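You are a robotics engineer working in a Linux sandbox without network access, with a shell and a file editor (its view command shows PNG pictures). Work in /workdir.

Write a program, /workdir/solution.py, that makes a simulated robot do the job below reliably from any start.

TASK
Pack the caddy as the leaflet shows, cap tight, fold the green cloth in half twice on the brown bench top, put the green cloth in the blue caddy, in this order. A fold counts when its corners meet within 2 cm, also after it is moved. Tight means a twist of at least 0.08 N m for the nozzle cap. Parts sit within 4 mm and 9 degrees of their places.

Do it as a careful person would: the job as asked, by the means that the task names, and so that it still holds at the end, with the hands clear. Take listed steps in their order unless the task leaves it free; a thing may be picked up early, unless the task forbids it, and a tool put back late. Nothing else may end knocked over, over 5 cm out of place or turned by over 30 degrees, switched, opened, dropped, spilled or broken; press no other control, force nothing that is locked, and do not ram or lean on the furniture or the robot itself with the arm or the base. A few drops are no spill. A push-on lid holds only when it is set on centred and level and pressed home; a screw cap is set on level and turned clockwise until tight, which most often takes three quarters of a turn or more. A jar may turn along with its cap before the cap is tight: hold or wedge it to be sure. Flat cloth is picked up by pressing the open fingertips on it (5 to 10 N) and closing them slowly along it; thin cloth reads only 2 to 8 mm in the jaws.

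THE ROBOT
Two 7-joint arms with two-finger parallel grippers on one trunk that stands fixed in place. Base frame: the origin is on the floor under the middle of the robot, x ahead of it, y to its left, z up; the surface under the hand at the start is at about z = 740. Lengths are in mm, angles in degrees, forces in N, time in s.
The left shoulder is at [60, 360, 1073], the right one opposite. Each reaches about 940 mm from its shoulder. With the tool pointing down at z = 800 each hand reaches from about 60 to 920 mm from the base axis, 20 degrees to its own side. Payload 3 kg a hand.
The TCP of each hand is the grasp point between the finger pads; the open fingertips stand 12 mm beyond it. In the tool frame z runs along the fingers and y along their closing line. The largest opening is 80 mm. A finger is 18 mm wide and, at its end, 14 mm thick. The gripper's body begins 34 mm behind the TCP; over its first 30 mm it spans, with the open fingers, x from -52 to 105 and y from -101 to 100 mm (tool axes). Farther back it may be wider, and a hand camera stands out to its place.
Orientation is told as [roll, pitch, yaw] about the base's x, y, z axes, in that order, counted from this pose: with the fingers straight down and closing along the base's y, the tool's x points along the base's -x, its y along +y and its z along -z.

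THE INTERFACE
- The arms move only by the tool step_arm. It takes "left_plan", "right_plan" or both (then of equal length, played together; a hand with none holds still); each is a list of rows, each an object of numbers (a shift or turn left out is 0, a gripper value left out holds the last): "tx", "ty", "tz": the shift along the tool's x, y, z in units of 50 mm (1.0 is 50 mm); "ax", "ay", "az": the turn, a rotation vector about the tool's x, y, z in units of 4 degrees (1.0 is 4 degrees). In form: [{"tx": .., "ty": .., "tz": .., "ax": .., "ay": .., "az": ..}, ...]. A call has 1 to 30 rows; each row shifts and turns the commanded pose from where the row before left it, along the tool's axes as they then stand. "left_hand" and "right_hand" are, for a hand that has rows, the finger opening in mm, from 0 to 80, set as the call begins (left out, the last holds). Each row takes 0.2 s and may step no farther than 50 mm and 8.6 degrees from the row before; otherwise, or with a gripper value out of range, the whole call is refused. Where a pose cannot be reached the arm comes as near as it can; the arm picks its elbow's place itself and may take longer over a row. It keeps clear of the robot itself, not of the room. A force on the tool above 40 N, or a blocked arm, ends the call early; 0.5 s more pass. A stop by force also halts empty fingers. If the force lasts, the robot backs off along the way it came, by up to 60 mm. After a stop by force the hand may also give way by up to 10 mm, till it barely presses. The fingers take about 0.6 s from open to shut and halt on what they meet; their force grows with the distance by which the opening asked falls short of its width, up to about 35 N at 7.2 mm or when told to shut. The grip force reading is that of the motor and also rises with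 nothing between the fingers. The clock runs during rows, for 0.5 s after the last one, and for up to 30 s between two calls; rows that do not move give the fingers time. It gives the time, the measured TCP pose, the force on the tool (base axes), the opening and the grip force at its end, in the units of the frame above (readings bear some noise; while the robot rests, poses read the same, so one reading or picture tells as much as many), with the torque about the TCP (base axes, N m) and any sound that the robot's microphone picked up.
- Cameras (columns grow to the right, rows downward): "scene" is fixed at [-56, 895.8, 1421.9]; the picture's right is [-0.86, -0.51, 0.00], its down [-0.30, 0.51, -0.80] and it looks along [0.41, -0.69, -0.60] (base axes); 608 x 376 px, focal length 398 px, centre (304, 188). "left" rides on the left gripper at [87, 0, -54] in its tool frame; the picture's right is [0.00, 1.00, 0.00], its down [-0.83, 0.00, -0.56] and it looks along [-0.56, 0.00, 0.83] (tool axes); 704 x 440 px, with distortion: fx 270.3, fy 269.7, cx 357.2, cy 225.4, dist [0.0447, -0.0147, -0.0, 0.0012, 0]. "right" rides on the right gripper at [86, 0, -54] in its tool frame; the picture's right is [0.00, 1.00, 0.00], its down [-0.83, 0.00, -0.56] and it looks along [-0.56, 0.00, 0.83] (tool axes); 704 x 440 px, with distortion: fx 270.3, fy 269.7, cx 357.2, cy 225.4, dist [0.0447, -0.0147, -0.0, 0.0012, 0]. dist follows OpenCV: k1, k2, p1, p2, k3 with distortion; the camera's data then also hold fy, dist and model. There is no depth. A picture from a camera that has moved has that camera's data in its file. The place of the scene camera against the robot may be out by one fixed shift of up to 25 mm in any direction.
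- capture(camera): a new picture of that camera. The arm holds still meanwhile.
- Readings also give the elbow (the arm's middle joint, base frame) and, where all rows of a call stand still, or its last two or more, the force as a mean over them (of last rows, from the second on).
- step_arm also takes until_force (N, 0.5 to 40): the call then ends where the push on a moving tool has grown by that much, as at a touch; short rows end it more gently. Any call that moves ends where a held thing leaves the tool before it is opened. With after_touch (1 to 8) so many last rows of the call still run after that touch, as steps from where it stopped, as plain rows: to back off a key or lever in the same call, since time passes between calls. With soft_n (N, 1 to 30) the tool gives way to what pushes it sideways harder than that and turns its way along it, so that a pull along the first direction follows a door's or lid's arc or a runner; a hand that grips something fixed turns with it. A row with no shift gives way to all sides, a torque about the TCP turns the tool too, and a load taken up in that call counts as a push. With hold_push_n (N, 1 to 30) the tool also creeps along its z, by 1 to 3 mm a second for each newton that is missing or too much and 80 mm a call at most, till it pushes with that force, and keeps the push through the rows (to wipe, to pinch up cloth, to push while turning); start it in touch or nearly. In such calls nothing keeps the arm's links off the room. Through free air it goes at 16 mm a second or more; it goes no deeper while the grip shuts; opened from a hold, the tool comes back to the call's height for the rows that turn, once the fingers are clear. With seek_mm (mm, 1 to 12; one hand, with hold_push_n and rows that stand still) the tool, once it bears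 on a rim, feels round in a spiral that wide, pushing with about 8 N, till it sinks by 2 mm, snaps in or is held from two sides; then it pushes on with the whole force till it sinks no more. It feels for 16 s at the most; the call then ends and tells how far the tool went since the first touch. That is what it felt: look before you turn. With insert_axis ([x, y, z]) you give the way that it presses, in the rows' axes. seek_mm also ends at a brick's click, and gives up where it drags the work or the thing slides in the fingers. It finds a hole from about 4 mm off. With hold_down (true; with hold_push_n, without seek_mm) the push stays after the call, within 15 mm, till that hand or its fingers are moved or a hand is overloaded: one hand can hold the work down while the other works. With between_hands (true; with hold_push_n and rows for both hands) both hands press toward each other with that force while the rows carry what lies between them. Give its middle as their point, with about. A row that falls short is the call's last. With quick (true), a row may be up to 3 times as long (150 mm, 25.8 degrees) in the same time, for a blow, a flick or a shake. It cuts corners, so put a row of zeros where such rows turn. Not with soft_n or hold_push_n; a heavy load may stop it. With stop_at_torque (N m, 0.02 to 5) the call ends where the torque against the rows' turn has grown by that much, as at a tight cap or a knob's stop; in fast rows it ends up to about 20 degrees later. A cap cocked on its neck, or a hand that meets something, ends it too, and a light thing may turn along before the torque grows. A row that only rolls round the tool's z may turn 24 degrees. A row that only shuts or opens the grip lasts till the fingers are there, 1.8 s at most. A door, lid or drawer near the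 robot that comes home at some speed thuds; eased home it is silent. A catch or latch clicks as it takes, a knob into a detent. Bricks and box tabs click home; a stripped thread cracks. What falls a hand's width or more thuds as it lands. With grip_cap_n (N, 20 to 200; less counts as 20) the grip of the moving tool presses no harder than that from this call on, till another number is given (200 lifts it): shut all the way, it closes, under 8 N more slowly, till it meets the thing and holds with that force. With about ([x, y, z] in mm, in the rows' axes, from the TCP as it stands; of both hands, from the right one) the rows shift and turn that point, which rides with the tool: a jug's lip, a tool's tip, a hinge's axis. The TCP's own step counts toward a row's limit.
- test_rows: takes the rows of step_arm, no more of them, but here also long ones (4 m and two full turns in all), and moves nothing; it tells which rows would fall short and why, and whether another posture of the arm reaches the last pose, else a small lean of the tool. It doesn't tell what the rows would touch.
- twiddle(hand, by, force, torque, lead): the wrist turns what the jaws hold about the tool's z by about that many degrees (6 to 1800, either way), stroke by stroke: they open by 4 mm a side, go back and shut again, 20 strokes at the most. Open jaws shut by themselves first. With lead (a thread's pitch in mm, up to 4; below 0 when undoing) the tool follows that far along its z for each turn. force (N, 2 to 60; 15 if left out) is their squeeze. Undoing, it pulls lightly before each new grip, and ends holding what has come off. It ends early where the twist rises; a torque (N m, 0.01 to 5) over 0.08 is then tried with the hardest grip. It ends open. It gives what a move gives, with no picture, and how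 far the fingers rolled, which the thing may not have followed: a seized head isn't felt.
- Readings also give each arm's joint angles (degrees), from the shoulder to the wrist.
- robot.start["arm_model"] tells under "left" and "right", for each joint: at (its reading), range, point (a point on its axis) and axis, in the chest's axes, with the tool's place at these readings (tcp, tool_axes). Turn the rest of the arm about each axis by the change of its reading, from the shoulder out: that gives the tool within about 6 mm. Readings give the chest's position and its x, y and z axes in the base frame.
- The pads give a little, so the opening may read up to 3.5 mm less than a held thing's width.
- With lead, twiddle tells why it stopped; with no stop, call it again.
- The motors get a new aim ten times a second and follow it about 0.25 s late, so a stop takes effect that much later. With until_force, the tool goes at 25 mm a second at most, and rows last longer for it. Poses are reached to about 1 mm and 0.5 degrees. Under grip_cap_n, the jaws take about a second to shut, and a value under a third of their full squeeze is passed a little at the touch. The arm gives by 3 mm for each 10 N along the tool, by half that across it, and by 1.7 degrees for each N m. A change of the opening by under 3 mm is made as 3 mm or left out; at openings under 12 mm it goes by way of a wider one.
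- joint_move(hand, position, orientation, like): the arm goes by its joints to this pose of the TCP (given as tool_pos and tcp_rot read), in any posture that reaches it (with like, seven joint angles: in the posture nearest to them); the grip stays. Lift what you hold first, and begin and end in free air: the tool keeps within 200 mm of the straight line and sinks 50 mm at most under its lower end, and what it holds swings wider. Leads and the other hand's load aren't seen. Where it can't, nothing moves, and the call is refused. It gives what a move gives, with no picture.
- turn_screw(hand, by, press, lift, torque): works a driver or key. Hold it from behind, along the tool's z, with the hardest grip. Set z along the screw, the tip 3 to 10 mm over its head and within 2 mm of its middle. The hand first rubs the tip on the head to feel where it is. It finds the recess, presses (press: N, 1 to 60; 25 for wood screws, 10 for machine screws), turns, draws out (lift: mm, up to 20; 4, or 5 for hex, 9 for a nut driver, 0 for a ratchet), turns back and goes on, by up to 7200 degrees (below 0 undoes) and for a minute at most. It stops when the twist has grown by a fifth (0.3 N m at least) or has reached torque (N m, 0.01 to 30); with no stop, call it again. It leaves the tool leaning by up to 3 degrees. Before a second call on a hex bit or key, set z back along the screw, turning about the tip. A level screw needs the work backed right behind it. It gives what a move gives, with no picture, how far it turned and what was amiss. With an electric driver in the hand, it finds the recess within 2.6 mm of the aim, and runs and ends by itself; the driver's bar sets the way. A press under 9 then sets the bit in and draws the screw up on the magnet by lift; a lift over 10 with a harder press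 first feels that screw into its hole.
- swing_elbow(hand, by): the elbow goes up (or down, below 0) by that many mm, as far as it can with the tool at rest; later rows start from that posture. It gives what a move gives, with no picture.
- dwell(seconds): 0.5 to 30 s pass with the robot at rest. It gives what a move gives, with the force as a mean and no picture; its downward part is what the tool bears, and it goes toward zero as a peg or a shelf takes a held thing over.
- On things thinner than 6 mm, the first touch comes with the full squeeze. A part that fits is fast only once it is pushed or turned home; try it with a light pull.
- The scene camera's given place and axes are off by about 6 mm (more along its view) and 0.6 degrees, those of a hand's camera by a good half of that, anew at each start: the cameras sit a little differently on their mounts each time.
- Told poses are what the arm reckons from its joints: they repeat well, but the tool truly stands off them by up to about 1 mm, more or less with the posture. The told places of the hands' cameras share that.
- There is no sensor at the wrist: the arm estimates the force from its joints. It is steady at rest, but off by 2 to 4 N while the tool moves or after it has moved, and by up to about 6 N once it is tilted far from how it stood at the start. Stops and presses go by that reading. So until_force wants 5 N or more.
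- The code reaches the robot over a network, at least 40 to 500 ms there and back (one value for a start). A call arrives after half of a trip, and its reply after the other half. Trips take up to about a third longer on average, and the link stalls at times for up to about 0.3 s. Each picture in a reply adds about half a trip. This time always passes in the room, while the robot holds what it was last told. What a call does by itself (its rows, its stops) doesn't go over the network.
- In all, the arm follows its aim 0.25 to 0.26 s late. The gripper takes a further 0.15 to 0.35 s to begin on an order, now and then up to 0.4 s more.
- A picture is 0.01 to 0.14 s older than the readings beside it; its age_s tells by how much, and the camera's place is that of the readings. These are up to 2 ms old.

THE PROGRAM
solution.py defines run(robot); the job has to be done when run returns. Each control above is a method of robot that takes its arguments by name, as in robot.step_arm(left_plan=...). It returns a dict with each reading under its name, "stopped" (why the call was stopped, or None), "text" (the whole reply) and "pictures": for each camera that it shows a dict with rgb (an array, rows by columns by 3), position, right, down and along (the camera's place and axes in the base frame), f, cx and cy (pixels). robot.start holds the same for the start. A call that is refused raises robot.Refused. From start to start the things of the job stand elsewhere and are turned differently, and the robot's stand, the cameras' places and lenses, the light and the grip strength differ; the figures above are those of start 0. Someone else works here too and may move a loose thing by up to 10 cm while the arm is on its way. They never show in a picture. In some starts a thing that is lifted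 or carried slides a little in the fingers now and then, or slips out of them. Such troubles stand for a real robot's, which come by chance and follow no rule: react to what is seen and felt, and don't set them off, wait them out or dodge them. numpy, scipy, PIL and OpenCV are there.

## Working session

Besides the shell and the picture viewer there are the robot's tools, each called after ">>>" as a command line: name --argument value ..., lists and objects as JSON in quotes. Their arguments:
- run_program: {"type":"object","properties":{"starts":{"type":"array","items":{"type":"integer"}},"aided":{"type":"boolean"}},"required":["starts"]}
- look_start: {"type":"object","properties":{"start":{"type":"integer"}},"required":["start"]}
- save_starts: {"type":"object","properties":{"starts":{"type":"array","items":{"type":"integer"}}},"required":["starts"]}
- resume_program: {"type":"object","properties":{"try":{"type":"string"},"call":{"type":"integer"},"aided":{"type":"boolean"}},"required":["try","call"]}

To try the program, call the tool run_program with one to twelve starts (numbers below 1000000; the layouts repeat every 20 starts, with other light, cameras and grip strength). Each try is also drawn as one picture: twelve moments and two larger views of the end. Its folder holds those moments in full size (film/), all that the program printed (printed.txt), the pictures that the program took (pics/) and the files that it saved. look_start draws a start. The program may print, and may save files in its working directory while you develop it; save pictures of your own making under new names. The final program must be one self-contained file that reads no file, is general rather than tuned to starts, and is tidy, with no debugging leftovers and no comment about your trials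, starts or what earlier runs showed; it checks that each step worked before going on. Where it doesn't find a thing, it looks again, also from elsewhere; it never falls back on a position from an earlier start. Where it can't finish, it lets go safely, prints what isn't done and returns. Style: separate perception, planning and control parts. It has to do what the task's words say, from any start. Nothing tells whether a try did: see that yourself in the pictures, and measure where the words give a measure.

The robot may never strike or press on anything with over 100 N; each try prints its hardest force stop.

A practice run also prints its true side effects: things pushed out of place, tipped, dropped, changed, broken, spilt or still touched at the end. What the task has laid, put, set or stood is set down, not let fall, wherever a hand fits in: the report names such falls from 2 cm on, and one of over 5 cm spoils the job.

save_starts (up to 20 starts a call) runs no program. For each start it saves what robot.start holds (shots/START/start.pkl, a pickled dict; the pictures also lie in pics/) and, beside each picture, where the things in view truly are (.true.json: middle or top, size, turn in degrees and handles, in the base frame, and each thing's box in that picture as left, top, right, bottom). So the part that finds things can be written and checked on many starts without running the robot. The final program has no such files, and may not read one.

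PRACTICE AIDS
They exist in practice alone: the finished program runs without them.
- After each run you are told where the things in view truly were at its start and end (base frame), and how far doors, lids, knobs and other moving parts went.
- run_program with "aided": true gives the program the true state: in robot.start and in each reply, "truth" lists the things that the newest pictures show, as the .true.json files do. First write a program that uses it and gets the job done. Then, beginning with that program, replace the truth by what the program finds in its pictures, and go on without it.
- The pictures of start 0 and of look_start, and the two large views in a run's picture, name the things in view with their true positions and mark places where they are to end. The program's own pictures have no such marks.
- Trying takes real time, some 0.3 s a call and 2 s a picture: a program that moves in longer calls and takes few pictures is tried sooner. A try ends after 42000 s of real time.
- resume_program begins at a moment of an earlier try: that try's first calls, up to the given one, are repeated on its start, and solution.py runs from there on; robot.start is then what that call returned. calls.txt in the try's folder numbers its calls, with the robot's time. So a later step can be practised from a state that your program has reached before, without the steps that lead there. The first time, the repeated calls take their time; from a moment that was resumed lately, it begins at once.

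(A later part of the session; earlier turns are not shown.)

View /workdir/runs/057_start800/film.png

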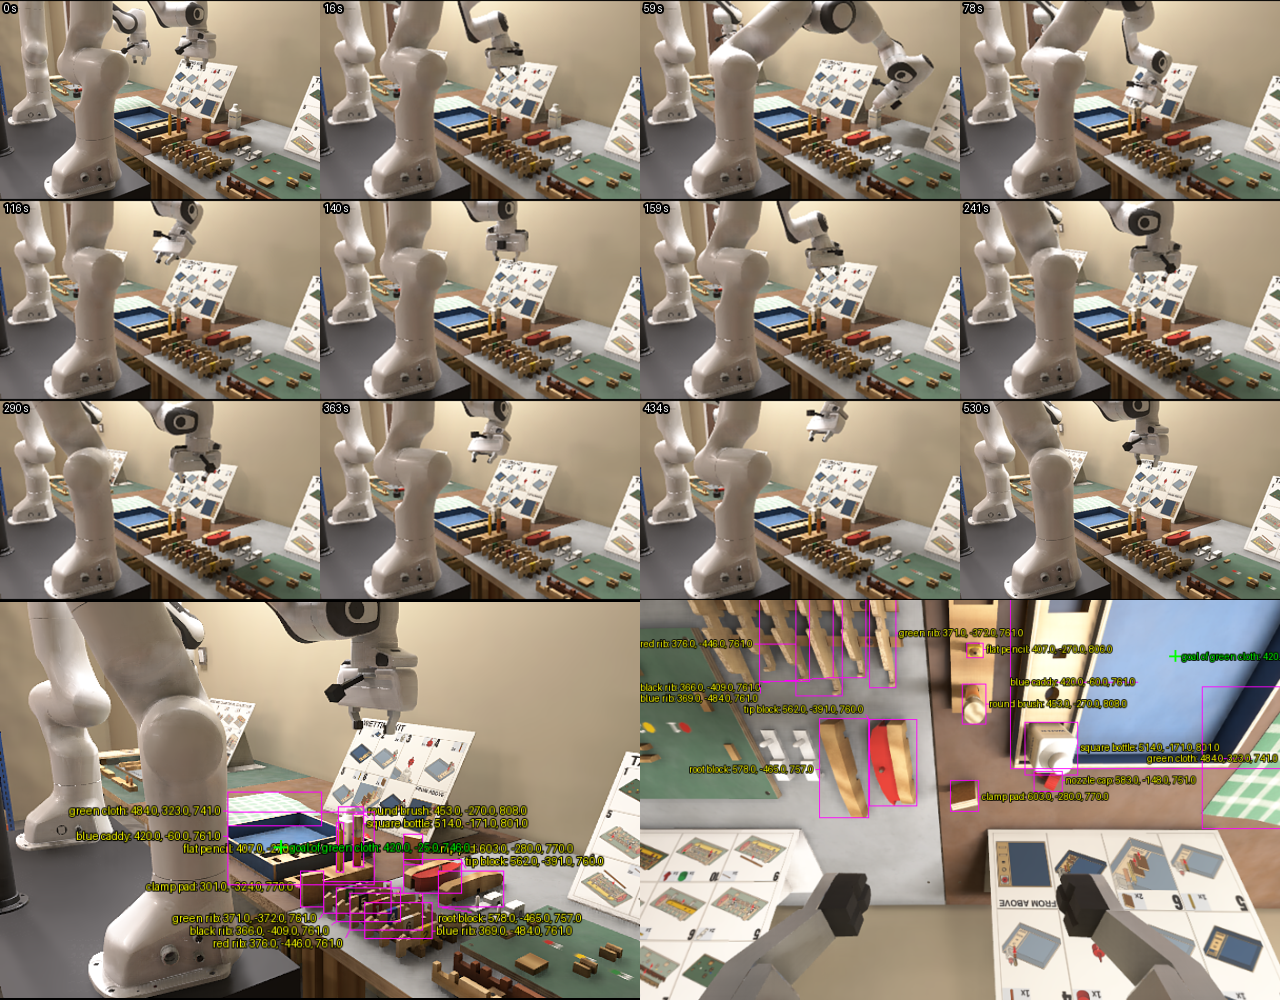

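```bash
cd /workdir; wc -l src/*.py; cat src/f_packing.py
```

```text
   102 src/a_geometry.py
   252 src/b_models.py
   443 src/c_perception.py
   123 src/c_sight.py
   349 src/d_planning.py
   223 src/d_two_hands.py
   150 src/e_control.py
   303 src/f_packing.py
   305 src/g_folding.py
    14 src/z_run.py
  2264 total

# ======================================================================================
# The job: packing
# ======================================================================================

HAND = "right"
TIGHT = 0.14
MOST_STEPS = 28
OVERVIEWS = ((500, -150), (400, -50), (620, -250), (550, 50), (450, -350))
SURVEY = (((-110, -170, 320), 0, (-50, -170, 20)), ((-20, 20, 320), -45, (60, -120, 20)),
          ((170, -170, 330), 90, (170, -170, 20)), ((20, -380, 300), 80, (50, -200, 20)))
SECOND_SURVEY = (((-80, 120, 340), 0, (0, 120, 0)), ((150, 60, 340), 45, (200, 100, 0)),
                 ((-60, -330, 320), 0, (30, -330, 0)), ((200, -330, 330), 90, (230, -280, 0)))
SPOTS = ((0, 0), (55, 0), (-55, 0), (0, 45), (0, -45))
CORNER_SPOTS = ((85, 70), (-85, 70), (0, 75), (85, 0), (-85, 0))
SOCKET_DEPTH = INSERT_TOP - FLOOR
PECKS = [(0, 0)] + sorted(itertools.product(np.arange(-4, 5) * 1.6, (0, 1.4, -1.4)), key=lambda p: np.hypot(p[0], 3 * p[1]))


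class Packer:
    """Puts the parts into the caddy in the leaflet's order, and screws the cap tight."""

    def __init__(self, body, scene):
        self.body, self.scene = body, scene
        self.held, self.tight, self.failed = None, False, []

    def undone(self):
        return [name for name in PARTS if not self.scene.seated(name) or (name == "cap" and not self.tight)]

    def overview(self):
        for x, y in OVERVIEWS:
            view = self.body.look_from(HAND, vec(x, y, 1230), 0, vec(x - 70, y, BENCH))
            caddy, quality = find_caddy(view)
            if quality > 0.6:
                return view, caddy
        raise Trouble("the caddy is not to be seen")

    def survey(self):
        """Looks at the caddy and the bench beside it from several sides, and finds what stands there."""
        body, scene = self.body, self.scene
        body.grip([HAND], 80, rest=0)
        view, caddy = self.overview()
        views = [view]
        for stations in (SURVEY, SECOND_SURVEY):
            views += [body.look_from(HAND, caddy.p + eye, yaw, caddy.p + target) for eye, yaw, target in stations]
            mount, seen, quality = calibrate(views, caddy, scene.bodies("caddy", "leaflet"))
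            if quality < 0.45:
                raise Trouble("the caddy is not where it was")
            body.mounts[HAND] = mount
            scene.shift_caddy(seen)
            finder = Finder(scene, [view.mounted(body.mounts[HAND]) for view in views])
            finder.fixture("rack")
            missing = [name for name in ("leaflet", *PARTS)
                       if not (finder.part if name in PARTS else finder.fixture)(name)]
            if not missing:
                scene.clutter = finder.clutter()
                self.tight &= scene.seated("cap")
                return
        raise Trouble(f"the {missing[0]} is not to be seen")

    def planner(self, name, *without):
        body, obstacles = self.body, Obstacles(self.scene.clouds(name, *without), self.scene.poses["caddy"])
        return PartPlanner(body.arms[HAND], body.joints(HAND), body.aim[HAND], obstacles, PARTS[name], self.failed)

    def spots(self, offsets):
        return [self.scene.poses["caddy"] @ (COMPARTMENT + (x, y, 0)) for x, y in offsets]

    def sight(self, name, frame):
        """The part's frame as the hand's camera sees it now; it must be about where it was."""
        scene, part = self.scene, PARTS[name]
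        scene.poses[name], view = frame, self.body.look(HAND)
        seen, quality = best_fit(scene.refit(name, view, reaches=reaches) for reaches in ((4, 3, 2), (10, 6, 3, 2)))
        if quality < 0.5:
            others = [scene.refit(name, view, shift, (8, 5, 3, 2)) for shift in grid((-10, 11), (-10, 11), 5)]
            seen, quality = best_fit([(seen, quality)] + [(pose, merit - 0.1) for pose, merit in others])
        if quality < 0.35 or norm(seen @ part.middle - frame @ part.middle) > 12:
            raise Trouble(f"the {name} is not where it was")
        scene.poses[name] = seen
        return seen

    def take(self, name, transfers):
        """Picks the part up by the best transfer that the arm enters, and gives that transfer."""
        body = self.body
        if not transfers:
            raise Trouble(f"the hand finds no way to take the {name}")
        transfer = transfers[body.enter_any(HAND, [transfer.route for transfer in transfers])]
        grasp, pick = transfer.grasp, transfer.pick
        body.go(HAND, *way_in(pick.tool)[:2], opening=pick.opening, length=30)
        frame = self.sight(name, pick.frame)
        self.failed.append(pick.tool)
        touched = body.go(HAND, (frame @ grasp.pose).back(35), length=6, until_force=12)
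        if not touched:
            frame = self.sight(name, frame)
            tool = body.exactly(HAND, frame @ grasp.pose)
            touched = body.go(HAND, tool.back(28), tool, length=6, until_force=12)
        if touched:
            raise Trouble(f"the hand met something on its way to the {name}")
        body.grip([HAND], 0, rest=3)
        if not grasp.width - 6 < body.opening(HAND) < grasp.width + 3:
            body.grip([HAND], pick.opening)
            raise Trouble(f"the fingers did not close on the {name}")
        del self.scene.poses[name]
        self.held = name, pick._replace(frame=frame), grasp
        body.go(HAND, tool + UP * 30, length=8)
        body.go(HAND, aloft(tool, load_of(PARTS[name], grasp)), length=25)
        self.failed.pop()
        return transfer

    def watch_grasp(self, earlier):
        """Sees how the held part sits in the fingers; gives the picture and the grasp."""
        view, (name, origin, grasp) = self.body.look(HAND), self.held
        if self.body.opening(HAND) < grasp.width / 2:
            raise Slipped(f"the {name} has left the fingers")
        grasp = refine_grasp(view, PARTS[name], grasp, earlier)
        self.held = name, origin, grasp
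        return view.among([(PARTS[name].shape, view.tool @ grasp.pose.inverse())]), grasp

    def bring(self, place):
        """Carries the held part over a place; gives a picture from there and the grasp."""
        start, (name, _, grasp) = self.body.aim[HAND], self.held
        self.body.go(HAND, aloft(place.tool, load_of(PARTS[name], grasp)) + UP * 10, length=35)
        return self.watch_grasp(start)

    def follow_caddy(self, view):
        """Sights the caddy, if enough of it is in the picture; it must be about where it was."""
        if match_edges(view.among(self.scene.bodies("caddy")), CADDY, self.scene.poses["caddy"], 2).weights.sum() > 120:
            seen, quality = self.scene.refit("caddy", view)
            if quality < 0.45:
                raise Trouble("the caddy is not where it was")
            self.scene.shift_caddy(seen)

    def let_go(self, name, frame, opening):
        """Leaves the part in this frame and takes the hand away; gives a picture taken on the way."""
        body = self.body
        body.grip([HAND], opening)
        self.held, self.scene.poses[name], tool = None, frame, body.aim[HAND]
        if name == "cap" and self.cap_on_neck():
            # The ribbed cap can cling to a pad; rocking the open hand sheds it.
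            body.go(HAND, tool @ Pose(R=turn(Y, 28 if tool.R[2, 0] < 0.25 else -28)), tool, angle=5)
        out = way_out(tool)
        body.go(HAND, out[0], length=12)
        view = body.look(HAND)
        body.withdraw(HAND, *out[1:])
        return view

    def set_down(self, place, in_caddy=False):
        view, grasp = self.bring(place)
        if in_caddy:
            self.follow_caddy(view)
        tool = place.frame @ grasp.pose
        self.body.go(HAND, tool + UP * 30, length=25)
        self.body.go(HAND, tool + UP * 5, length=4, until_force=6)
        self.body.go(HAND, tool + UP * -1, length=1.5, until_force=6)
        self.let_go(self.held[0], place.frame, place.opening)

    def set_aside(self, name, transfers):
        self.set_down(self.take(name, transfers).place, in_caddy=True)

    def aim_at(self, name, place, height):
        """Holds the part at this height over its seat, and gives its frame and the tool's pose at the seat."""
        twin = self.scene.seat(name).inverse() @ place.frame
        view, grasp = self.bring(place)
        self.follow_caddy(view)
        self.body.go(HAND, self.scene.seat(name) @ twin @ grasp.pose + UP * height, length=25)
        view, grasp = self.watch_grasp(view.tool)
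        self.follow_caddy(view)
        return self.scene.seat(name) @ twin, self.scene.seat(name) @ twin @ grasp.pose

    def push_in(self, tool, depth):
        """Lowers the held part into a hole of this depth; where it meets the rim, it feels for the hole."""
        body = self.body
        body.go(HAND, body.exactly(HAND, tool + UP * (depth + 5)), length=8)
        centre, closing = body.exactly(HAND, tool), tool.R[:, 1]
        for k, (across, along) in enumerate(PECKS):
            aim = centre + np.cross(closing, UP) * across + closing * along
            if k:
                body.go(HAND, body.aim[HAND].at_height(aim.p[2] + depth + 4), aim + UP * (depth + 4), length=6)
            touched = body.go(HAND, aim + UP * (depth + 3), aim + UP * (depth - 8), length=1.5, until_force=6)
            if touched and k == 0:
                body.call("step_arm", [HAND], **{HAND + "_plan": [{}] * 3}, hold_push_n=8, seek_mm=4,
                          insert_axis=(tool.R.T @ -UP).tolist())
                aim = body.aim[HAND].at_height(aim.p[2])
            if body.pose(HAND).p[2] - tool.p[2] < depth - 6:
                if body.pose(HAND).p[2] - tool.p[2] > 1.5:
                    body.go(HAND, aim + UP * 0.3, length=2.5, until_force=8)
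                if body.pose(HAND).p[2] - tool.p[2] < depth - 10:
                    return
        raise Trouble(f"the {self.held[0]} does not go in")

    def insert(self, name, transfers):
        place = self.take(name, transfers).place
        frame, tool = self.aim_at(name, place, SOCKET_DEPTH + 26)
        self.push_in(tool, SOCKET_DEPTH)
        self.check_seat(name, self.let_go(name, frame, place.opening))

    def check_seat(self, name, view):
        if self.scene.refit(name, view, spread=(1, 1, 0.7, 1, 1, 2))[1] < 0.4:
            raise Trouble(f"the {name} does not show in its seat")

    def cap_on_neck(self):
        return norm(self.scene.poses["cap"].p - self.scene.seat("cap").p) < CAP_LOOSE + 4

    def set_on(self, name, transfers):
        """Sets the cap on the bottle's neck."""
        body, place, neck = self.body, self.take(name, transfers).place, BOTTLE.height - CAP_SEAT
        frame, tool = self.aim_at(name, place, neck + 15)
        body.go(HAND, body.exactly(HAND, tool + UP * (neck + 4)), length=6)
        if not body.go(HAND, body.exactly(HAND, tool + UP * -2), length=1.2, until_force=5):
            raise Trouble("the cap did not meet the bottle")
        self.check_seat(name, self.let_go(name, frame + UP * CAP_LOOSE, place.opening))

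    def tighten(self):
        """Takes the cap from above, and turns it till it is tight and down on the neck."""
        body, scene = self.body, self.scene
        tool = Pose(scene.poses["cap"].p + UP * 15, tool_axes(0))
        body.reach(HAND, hub(tool))
        body.go(HAND, tool.back(STAND_OFF), opening=44, length=30)
        cap = self.sight("cap", scene.poses["cap"])
        tool = body.exactly(HAND, tool + flat(cap.p - tool.p))
        if body.go(HAND, tool.back(35), tool, length=6, until_force=12):
            raise Trouble("the hand met something on its way to the cap")
        body.call("twiddle", [HAND], hand=HAND, by=1040, force=15, torque=TIGHT, lead=3)
        self.tight = "rose to the torque" in body.reading["text"]
        self.check_seat("cap", self.let_go("cap", scene.seat("cap"), 46))

    def boxed_in(self, name, *without):
        planner, rest = self.planner(name, *without), self.scene.poses[name]
        return not planner.picks(rest) and not planner.makeshift_picks(rest)

    def bottle_would_bar_cap(self):
        scene, bottle = self.scene, self.scene.poses["bottle"]
        scene.poses["bottle"] = scene.seat("bottle")
        barred = self.boxed_in("cap")
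        scene.poses["bottle"] = bottle
        return barred

    def make_room(self, name):
        """Sets aside a loose part that stands in the way of the hand."""
        scene, loose = self.scene, [other for other in self.undone() if other != name]
        blockers = [other for other in loose if not self.boxed_in(name, other)]
        for pair in itertools.combinations(loose, 2):
            blockers = blockers or (() if self.boxed_in(name, *pair) else pair)
        for other in blockers:
            transfers = self.planner(other).aside(scene.poses[other], self.spots(CORNER_SPOTS), scene.seat(other))
            if transfers:
                return self.set_aside(other, transfers)
        raise Trouble(f"the hand finds no way to take the {name}")

    def step(self, name):
        """Does the next thing that is needed to get the part into its seat."""
        if name == "cap" and self.cap_on_neck():
            return self.tighten()
        early = name == "bottle" and self.bottle_would_bar_cap()
        name = "cap" if early else name
        if self.boxed_in(name):
            return self.make_room(name)
        planner, rest, goal = self.planner(name), self.scene.poses[name], self.scene.seat(name)
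        transfers = [] if early else planner.direct(rest, goal)
        if not transfers or transfers[0].cost > 30:
            others = planner.aside(rest, self.spots(SPOTS), goal)
            if others and (not transfers or others[0].cost + 15 < transfers[0].cost):
                return self.set_aside(name, others)
        (self.set_on if name == "cap" else self.insert)(name, transfers)

    def recover(self, trouble):
        """Puts back what is still held, and takes the hand into free air."""
        body = self.body
        if self.held and not isinstance(trouble, Slipped) and body.opening(HAND) > 2:
            with contextlib.suppress(Trouble):
                name, origin, grasp = self.held
                body.withdraw(HAND, aloft(body.aim[HAND], load_of(PARTS[name], grasp)))
                if self.scene.freedom(name, origin.frame) is SLOTTED:
                    tool = origin.frame @ self.bring(origin)[1].pose
                    body.go(HAND, tool + UP * 50, length=25)
                    self.push_in(tool, RACK_TOP - RACK_FLOOR)
                    self.let_go(name, origin.frame, origin.opening)
                else:
                    self.set_down(origin)
        if self.held:
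            self.held = None
            body.grip([HAND], min(body.opening(HAND) + 12, 80))
        if aloft(body.aim[HAND]).p[2] > body.aim[HAND].p[2]:
            body.withdraw(HAND, *way_out(body.aim[HAND]))

    def run(self):
        """True once a survey shows every part in its seat."""
        self.body.park("left")
        steps = 0
        for _ in range(8):
            try:
                self.survey()
                if not self.undone():
                    return True
                while self.undone():
                    steps += 1
                    if steps > MOST_STEPS:
                        return False
                    self.step(self.undone()[0])
            except Trouble as trouble:
                print("Packing:", trouble)
                with contextlib.suppress(Trouble):
                    self.recover(trouble)
        return False
```

```bash
cd /workdir; cat mk.sh; ls dev; ls runs | tail -30
```

```text
#!/bin/bash
# mk.sh [dev files...]: build solution.py
cd /workdir; (cat src/[a-z]_*.py; for f in "$@"; do cat dev/$f.py; done) > solution.py; python3 -m py_compile solution.py
aid.py
c2.py
c3.py
cl.sh
e1.py
e10.py
e11.py
e12.py
e13.py
e14.py
e15.py
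e16.py
e17.py
e18.py
e19.py
e2.py
e20.py
e21.py
e22.py
e23.py
e24.py
e25.py
e26.py
e27.py
e3.py
e4.py
e5.py
e6.py
e7.py
e8.py
e9.py
geo.py
k1.py
k2.py
kin.py
ld.py
lg.sh
lib0.py
lib1.py
lib2.py
lib3.py
log.py
m1.py
m2.py
m3.py
m4.py
m_left0.png
m_left1.png
m_right0.png
m_right1.png
m_scene0.png
m_scene1.png
mont.py
mont2.py
mount002.pkl
p.py
rp.py
s1.py
solution_057.py
src_055
stl.sh
sub.py
sv.py
t1.py
t10.py
t11.py
t12.py
t13.py
t14.py
t15.py
t16.py
t17.py
t18.py
t19.py
t2.py
t20.py
t21.py
t22.py
t23.py
t24.py
t25.py
t26.py
t27.py
t28.py
t29.py
t3.py
t30.py
t31.py
t32.py
t33.py
t34.py
t35.py
t4.py
t5.py
t6.py
t7.py
t8.py
t9.py
truth.py
v.png
v0.png
v1.png
v2.png
x1.py
x2.py
x20.py
x21.py
x22.py
x23.py
x24.py
x25.py
xc.py
055_start711
055_start712
055_start715
055_start716
055_start720
055_start727
056_start741
056_start743
056_start745
056_start749
056_start752
056_start754
056_start761
056_start763
056_start765
056_start769
056_start772
056_start774
057_start800
057_start801
057_start804
057_start806
057_start809
057_start810
057_start811
057_start812
057_start814
057_start815
057_start816
057_start819
```

```bash
cd /workdir; cat src/a_geometry.py src/b_models.py
```

```text
"""Pack the caddy as the leaflet shows, fold the green cloth in half twice and lay it in the caddy.

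Parts: geometry, models, perception, planning, control, and the job itself.
Lengths are in mm, angles in degrees, places in the base frame.
"""
import contextlib
import copy
import functools
import itertools
from collections import namedtuple

import cv2
import numpy as np
from scipy.spatial import ConvexHull, cKDTree
from scipy.spatial.transform import Rotation

# ======================================================================================
# Geometry
# ======================================================================================

X, Y, UP = np.eye(3)
TOOL_DOWN = np.diag([-1.0, 1.0, -1.0])
norm = np.linalg.norm


def vec(*values):
    return np.array(values, float)


def unit(v):
    return v / np.maximum(norm(v, axis=-1, keepdims=True), 1e-9)


def flat(v):
    return np.asarray(v, float) * [1, 1, 0]


def heading(v):
    return np.degrees(np.arctan2(v[1], v[0]))


def direction(angle):
    return vec(np.cos(np.radians(angle)), np.sin(np.radians(angle)), 0)


def wrap(angle, period=360):
    return (angle + period / 2) % period - period / 2


def rotation(vector):
    """Matrix of a rotation vector given in degrees."""
    return cv2.Rodrigues(np.radians(np.asarray(vector, float)))[0]


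def rotation_vector(matrix):
    return np.degrees(cv2.Rodrigues(matrix)[0].ravel())


def turn(axis, angle):
    return rotation(unit(axis) * angle)


def blend(first, second, share):
    return first @ rotation(rotation_vector(first.T @ second) * share)


def tool_axes(yaw, tilt=0):
    """Fingers down at this yaw; a positive tilt leans the wrist toward the camera's side."""
    return turn(UP, yaw) @ TOOL_DOWN @ turn(Y, -tilt)


class Pose:
    """A place p and axes R (as columns). `a @ b` chains two poses or carries points."""

    def __init__(self, p=(0, 0, 0), R=np.eye(3)):
        self.p, self.R = np.array(p, float), R

    def __matmul__(self, other):
        if isinstance(other, Pose):
            return Pose(self.p + self.R @ other.p, self.R @ other.R)
        return self.p + np.asarray(other, float) @ self.R.T

    def __add__(self, shift):
        return Pose(self.p + shift, self.R)

    def inverse(self):
        return Pose(-self.p @ self.R, self.R.T)

    def back(self, distance):
        return self + self.R[:, 2] * -distance

    def at_height(self, z):
        return self + UP * (z - self.p[2])

    def toward(self, other, share):
        return Pose(self.p + (other.p - self.p) * share, blend(self.R, other.R, share))

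    def steps_to(self, other, length, angle):
        """Poses up to the other one, no more than this length and angle apart."""
        count = max(norm(other.p - self.p) / length, norm(rotation_vector(self.R.T @ other.R)) / angle, 1)
        count = int(np.ceil(count))
        return [self.toward(other, k / count) for k in range(1, count + 1)]

# ======================================================================================
# Models: the shapes of the things and of the hand
# ======================================================================================

BENCH = 740.0
CAMERA = vec(87, 0, -54)

Edges = namedtuple("Edges", "points tangents first second weights")


def edge_samples(start, end, first, second, spacing=3.0):
    """Points along an edge between two faces with the given normals."""
    length = norm(end - start)
    count = max(1, int(length / max(spacing, length / 24)))
    points = start + np.outer((np.arange(count) + 0.5) / count, end - start)
    same = [np.tile(v, (count, 1)) for v in (unit(end - start), first, second)]
    return Edges(points, *same, np.full(count, min(length / count / spacing, 1.0)))


def joined(edges):
    return Edges(*(np.concatenate(column) for column in zip(*edges)))


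def faces_eye(a, b, bend):
    """Whether an edge shows, by the cosines of its two faces toward the eye and toward each other."""
    return ((a > 0) != (b > 0)) | ((a > 0.1) & (b > 0.1) & ((bend < 0.5) | (bend > 0.9999)))


class Solid:
    """A convex body of one colour."""

    def __init__(self, corners, colour=None):
        self.hull = hull = ConvexHull(corners)
        self.corners, self.colour = hull.points[hull.vertices], colour
        self.planes = np.unique(hull.equations.round(5), axis=0)

    def edges(self):
        hull, found = self.hull, []
        for face, neighbours in enumerate(hull.neighbors):
            for k, other in enumerate(neighbours):
                first, second = hull.equations[[face, other], :3]
                if face < other and first @ second < 0.9999:
                    found.append(edge_samples(*hull.points[np.delete(hull.simplices[face], k)], first, second))
        return joined(found)

    def distance(self, points):
        return (points @ self.planes[:, :3].T + self.planes[:, 3]).max(-1)

    def hides(self, points, eye, depth=0.3):
        """Whether the sight lines from the points to the eye pass through the body."""
        near = points @ self.planes[:, :3].T + self.planes[:, 3] + depth
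        far = eye @ self.planes[:, :3].T + self.planes[:, 3] + depth
        share = near / np.where(np.abs(near - far) < 1e-9, 1e-9, near - far)
        enter = np.where(near > 0, np.where(far > 0, 2, share), 0).max(-1)
        return enter < np.where((near <= 0) & (far > 0), share, 1).min(-1)

    def surface(self, spacing):
        points = []
        for triangle in self.hull.points[self.hull.simplices]:
            n = int(norm(triangle - np.roll(triangle, 1, 0), axis=1).max() / spacing) + 1
            i, j = np.triu_indices(n + 1)
            points.append(np.stack([i, j - i, n - j], 1) / n @ triangle)
        points = np.vstack([self.corners] + points)
        return points[np.unique((points / spacing * 1.3).round(), axis=0, return_index=True)[1]]


def box(xs, ys, zs, colour=None):
    return Solid(list(itertools.product(xs, ys, zs)), colour)


def ring(radius, z, centre=(0, 0), sides=24):
    return [direction(a) * radius + (*centre, z) for a in np.arange(sides) * 360 / sides]


def lathe(profile, colour=None, sides=24):
    return Solid([p for radius, z in profile for p in ring(radius, z, sides=sides)], colour)


def rectangle(half_x, half_y, z, centre=(0, 0)):
    return [vec(centre[0] + a * half_x, centre[1] + b * half_y, z) for a, b in ((1, 1), (-1, 1), (-1, -1), (1, -1))]


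class Shape:
    """Solids in one frame, with the outlines of holes in their level faces."""

    def __init__(self, solids, holes=(), spacing=4):
        self.solids = solids
        rims = [edge_samples(a, b, UP, UP, 2.0) for hole in holes for a, b in zip(hole, hole[1:] + hole[:1])]
        self.edges = joined([solid.edges() for solid in solids] + rims)
        self.corners = np.vstack([solid.corners for solid in solids])
        self.points = np.vstack([solid.surface(spacing) for solid in solids])
        self.sparse_edges = Edges(*(column[::len(column) // 120 + 1] for column in self.edges))
        low, high = solids[0].corners.min(0), solids[0].corners.max(0)
        self.core = low + (high - low) * list(itertools.product((0.25, 0.75), (0.25, 0.75), (0.15, 0.5, 0.85)))

    def distance(self, points):
        return np.min([solid.distance(points) for solid in self.solids], axis=0)

    def hides(self, points, eye, depth=0.3):
        return np.any([solid.hides(points, eye, depth) for solid in self.solids], axis=0)

    def coloured_spots(self, eye):
        """Where the sight lines to the core meet the first solid's surface, unless another solid is in front."""
        planes, sight = self.solids[0].planes, unit(eye - self.core)
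        depths = -(self.core @ planes[:, :3].T + planes[:, 3]) / np.maximum(sight @ planes[:, :3].T, 1e-6)
        spots = self.core + sight * depths.min(1, keepdims=True)
        return spots[~self.hides(spots, eye)]

    def visible_edges(self, eye):
        """Samples of the outlines and sharp creases that can be seen from the eye."""
        e = self.edges
        sight = unit(eye - e.points)
        keep = faces_eye((sight * e.first).sum(1), (sight * e.second).sum(1), (e.first * e.second).sum(1))
        keep[keep] = ~self.hides(e.points[keep], eye)
        return Edges(*(column[keep] for column in e))


HAND_BODY = [Solid([(side * x, y, z) for side in (1, -1) for y in (-101, 101)
                    for x, z in ((18, -34), (21, -70), (32, -90), (32, -110))]),
             box((-52, -20), (-17, 17), (-83, -48)),
             box((74, 110), (-17, 17), (-84, -52)),
             box((20, 100), (-20, 20), (-112, -80)),
             lathe([(46, -110), (62, -125), (62, -260)], sides=8)]


@functools.lru_cache(None)
def finger_shape(opening):
    half = opening / 2
    tips = [box((-9, 9), (side * half, side * (half + 14)), (-10, 12), "pad") for side in (1, -1)]
    knuckles = [Solid([(x, side * (half + y), z) for x in (-10.5, 10.5)
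                       for y, z in ((2, -10), (16, -10), (27, -25), (27, -36), (2, -36))]) for side in (1, -1)]
    return Shape(tips + knuckles, spacing=40)


class FingerMarks:
    """The crisp edges of the wide open fingertips, which the hand's camera always has in sight."""

    LINES = (((9, 42, 9.6), (9, 53, 9.6)), ((9, 49.2, -5), (9, 49.2, 7)), ((9, 54, -5), (9, 54, 8)),
             ((-8, 41.5, -5.7), (-8, 47, -5.7)), ((-7, 48.2, -5.7), (8, 48.2, -5.7)))

    def visible_edges(self, eye):
        return joined([edge_samples(*np.multiply(line, (1, side, 1)), X, X, 1.5)
                       for line in self.LINES for side in (1, -1)])


@functools.lru_cache(None)
def hand_shape(opening):
    """The gripper in its tool frame."""
    return Shape(finger_shape(opening).solids + HAND_BODY, spacing=40)


Grasp = namedtuple("Grasp", "pose width cost makeshift", defaults=[False])


def holds(height, closing, width, cost, short=0, tilts=range(-90, 91, 10)):
    """Grasps across a part's axis at this height, with the closing line at this heading."""
    return [Grasp(Pose(UP * height, tool_axes(closing - 90, tilt)).back(short), width, cost) for tilt in tilts]


def skims(height, width, thickness, leans):
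    """Grasps for a thin part that lies flat, with the fingertips just clear of the top that it lies on."""
    grasps = []
    for lean in leans:
        short = 12 + 9 * np.tan(np.radians(lean)) - (thickness / 2 - 1.4) / np.cos(np.radians(lean))
        grasps += holds(height, 90, width, 3 + lean / 15, short, tilts=(90 - lean, lean - 90))
    return grasps


class Part:
    """A thing to pack. Its frame stands at the middle of its foot, as it is to sit in the caddy.

    twins: turns that leave it looking the same. rests: turns in which it can be set on a level top;
    tipped: those in which it may come to lie besides.
    """

    def __init__(self, name, solids, twins, rests, grasps, tipped=()):
        self.name, self.shape, self.twins = name, Shape(solids, spacing=3), twins
        self.height = self.shape.corners[:, 2].max()
        self.middle, self.heart = UP * self.height / 2, UP * self.shape.points[:, 2].mean()
        self.rests, self.tipped = ([self.resting(rotation(way)) for way in ways] for ways in (rests, tipped))
        self.grasps = [grasp for grasp in grasps if self.clears_hand(grasp)]

    def resting(self, R):
        return Pose(-flat(R @ self.middle) - UP * (self.shape.corners @ R[2]).min(), R)

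    def yaws(self, rest, step):
        """The turns about the upright in which the part looks different when it rests that way."""
        alike = sum(np.allclose(rest.R[2] @ twin.R, rest.R[2], atol=0.01) for twin in self.twins)
        return range(0, 360 // alike, step)

    def clears_hand(self, grasp):
        points = grasp.pose.inverse() @ self.shape.points
        bulges = (np.abs(points[:, 1]) > grasp.width / 2 + 1) & (np.abs(points[:, 0]) < 9) & (points[:, 2] < 12)
        return not bulges.any() and min(solid.distance(points).min() for solid in HAND_BODY) > 2.5


def spins(count):
    return [Pose(R=turn(UP, 360 * k / count)) for k in range(count)]


def rounded_block(half, radius, height, colour):
    arc = [direction(a) * radius + np.sign(direction(a // 90 * 90 + 45)) * (half - radius)
           for quarter in range(0, 360, 90) for a in quarter + vec(0, 30, 60, 89.9)]
    levels = [(z, cut) for low, cut in ((0, 1), (0.3, 0.3), (1, 0)) for z in (low * radius, height - low * radius)]
    return Solid([p * (1 - cut * radius / half) + UP * z for p in arc for z, cut in levels], colour)


BOTTLE = Part("bottle", [rounded_block(22, 4, 85, "white"), lathe([(19.8, 85), (11.5, 95.5)]),
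                         lathe([(10.5, 95.5), (10.5, 110)])],
              spins(4), [0 * Y, 90 * Y], holds(78, 90, 44, 0) + holds(64, 90, 44, 2))
CAP = Part("cap", [lathe([(14.9, 0), (14.9, 16.1)], "red"), lathe([(4.5, 16.1), (1.9, 40)])],
           spins(24), [90 * Y, 0 * Y],
           holds(9.5, 90, 30, 0, tilts=[*range(-70, -10, 10), *range(20, 80, 10)])
           + holds(9.5, 90, 30, 5, tilts=(-90, -80, -10, 0, 10, 80, 90)) + holds(14.5, 90, 30, 2, tilts=[0]),
           tipped=[118.5 * Y])
BRUSH = Part("brush", [lathe([(7.9, 0), (7.9, 81)], "orange"), lathe([(7.6, 81), (7.6, 98)]),
                       lathe([(8.3, 98), (11.3, 116.7), (9.6, 126)])],
             spins(24), [88.5 * Y], holds(80, 90, 16, 0) + holds(76, 90, 16, 2, 4.5))
PENCIL = Part("pencil", [box((-3.9, 3.9), (-6.8, 6.8), (0, 104), "yellow"), lathe([(4, 104), (0.5, 121.5)], sides=8)],
              spins(2), [90 * Y],
              holds(92, 90, 14, 0) + holds(92, 0, 8, 2) + skims(90, 14, 7.8, (0, 10, 20)), tipped=[90 * X])
PAD = Part("pad", [box((-6, 6), (-20, 20), (0, 60), "wood")],
           spins(2) + [spin @ Pose(UP * 60, turn(Y, 180)) for spin in spins(2)],
           [0 * Y, 90 * Y, 90 * X],
           holds(55, 90, 40, 0) + holds(54, 0, 12, 1) + skims(50, 40, 12, (0, 10, 20, 30, 40)))

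FLOOR, INSERT_TOP, WALL_TOP = 6.0, 30.0, 42.0
INSERT_Y = -110.0
SOCKETS = {"bottle": 93.5, "brush": 36.3, "pencil": -6.6, "first pad": -50.0, "second pad": -95.0}
PARTS = {"bottle": BOTTLE, "cap": CAP, "brush": BRUSH, "pencil": PENCIL, "first pad": PAD, "second pad": PAD}
CADDY = Shape([box((-131, -125), (-148, 148), (0, WALL_TOP)), box((125, 131), (-148, 148), (0, WALL_TOP)),
               box((-126, 126), (-148, -142), (0, WALL_TOP)), box((-126, 126), (142, 148), (0, WALL_TOP)),
               box((-126, 126), (-78, -72), (0, WALL_TOP)), box((-125, 125), (-142, -78), (0, INSERT_TOP)),
               box((-125, 125), (-72, 142), (0, FLOOR))],
              [rectangle(23.3, 23.3, INSERT_TOP, (SOCKETS["bottle"], INSERT_Y)),
               ring(8.8, INSERT_TOP, (SOCKETS["brush"], INSERT_Y)),
               rectangle(5, 8, INSERT_TOP, (SOCKETS["pencil"], INSERT_Y)),
               rectangle(7, 21.2, INSERT_TOP, (SOCKETS["first pad"], INSERT_Y)),
               rectangle(7, 21.2, INSERT_TOP, (SOCKETS["second pad"], INSERT_Y))], spacing=6)
COMPARTMENT = vec(0, 35, FLOOR)
CAP_SEAT, CAP_LOOSE = 96.0, 6.0

RACK_FLOOR, RACK_TOP = 5.0, 23.0
RACK_SLOTS = ((BRUSH, 65.0), (PENCIL, 19.0), (PAD, -26.0), (PAD, -71.0))
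RACK = Shape([box((-97, 97), (-26.3, 26.3), (0, RACK_TOP), "wood")],
             [rectangle(7, 21.2, RACK_TOP, (x, 0)) for part, x in RACK_SLOTS if part is PAD], spacing=6)
LEAFLET = Shape([Solid([(x, y, z) for y in (-210, 210) for x, z in ((0, 0), (153, 265), (193, 0))], "white")],
                spacing=12)

SHEET, STRIP, PACKET = vec(400, 320), vec(400, 160), vec(200, 160)
DROOP = 0.47
```

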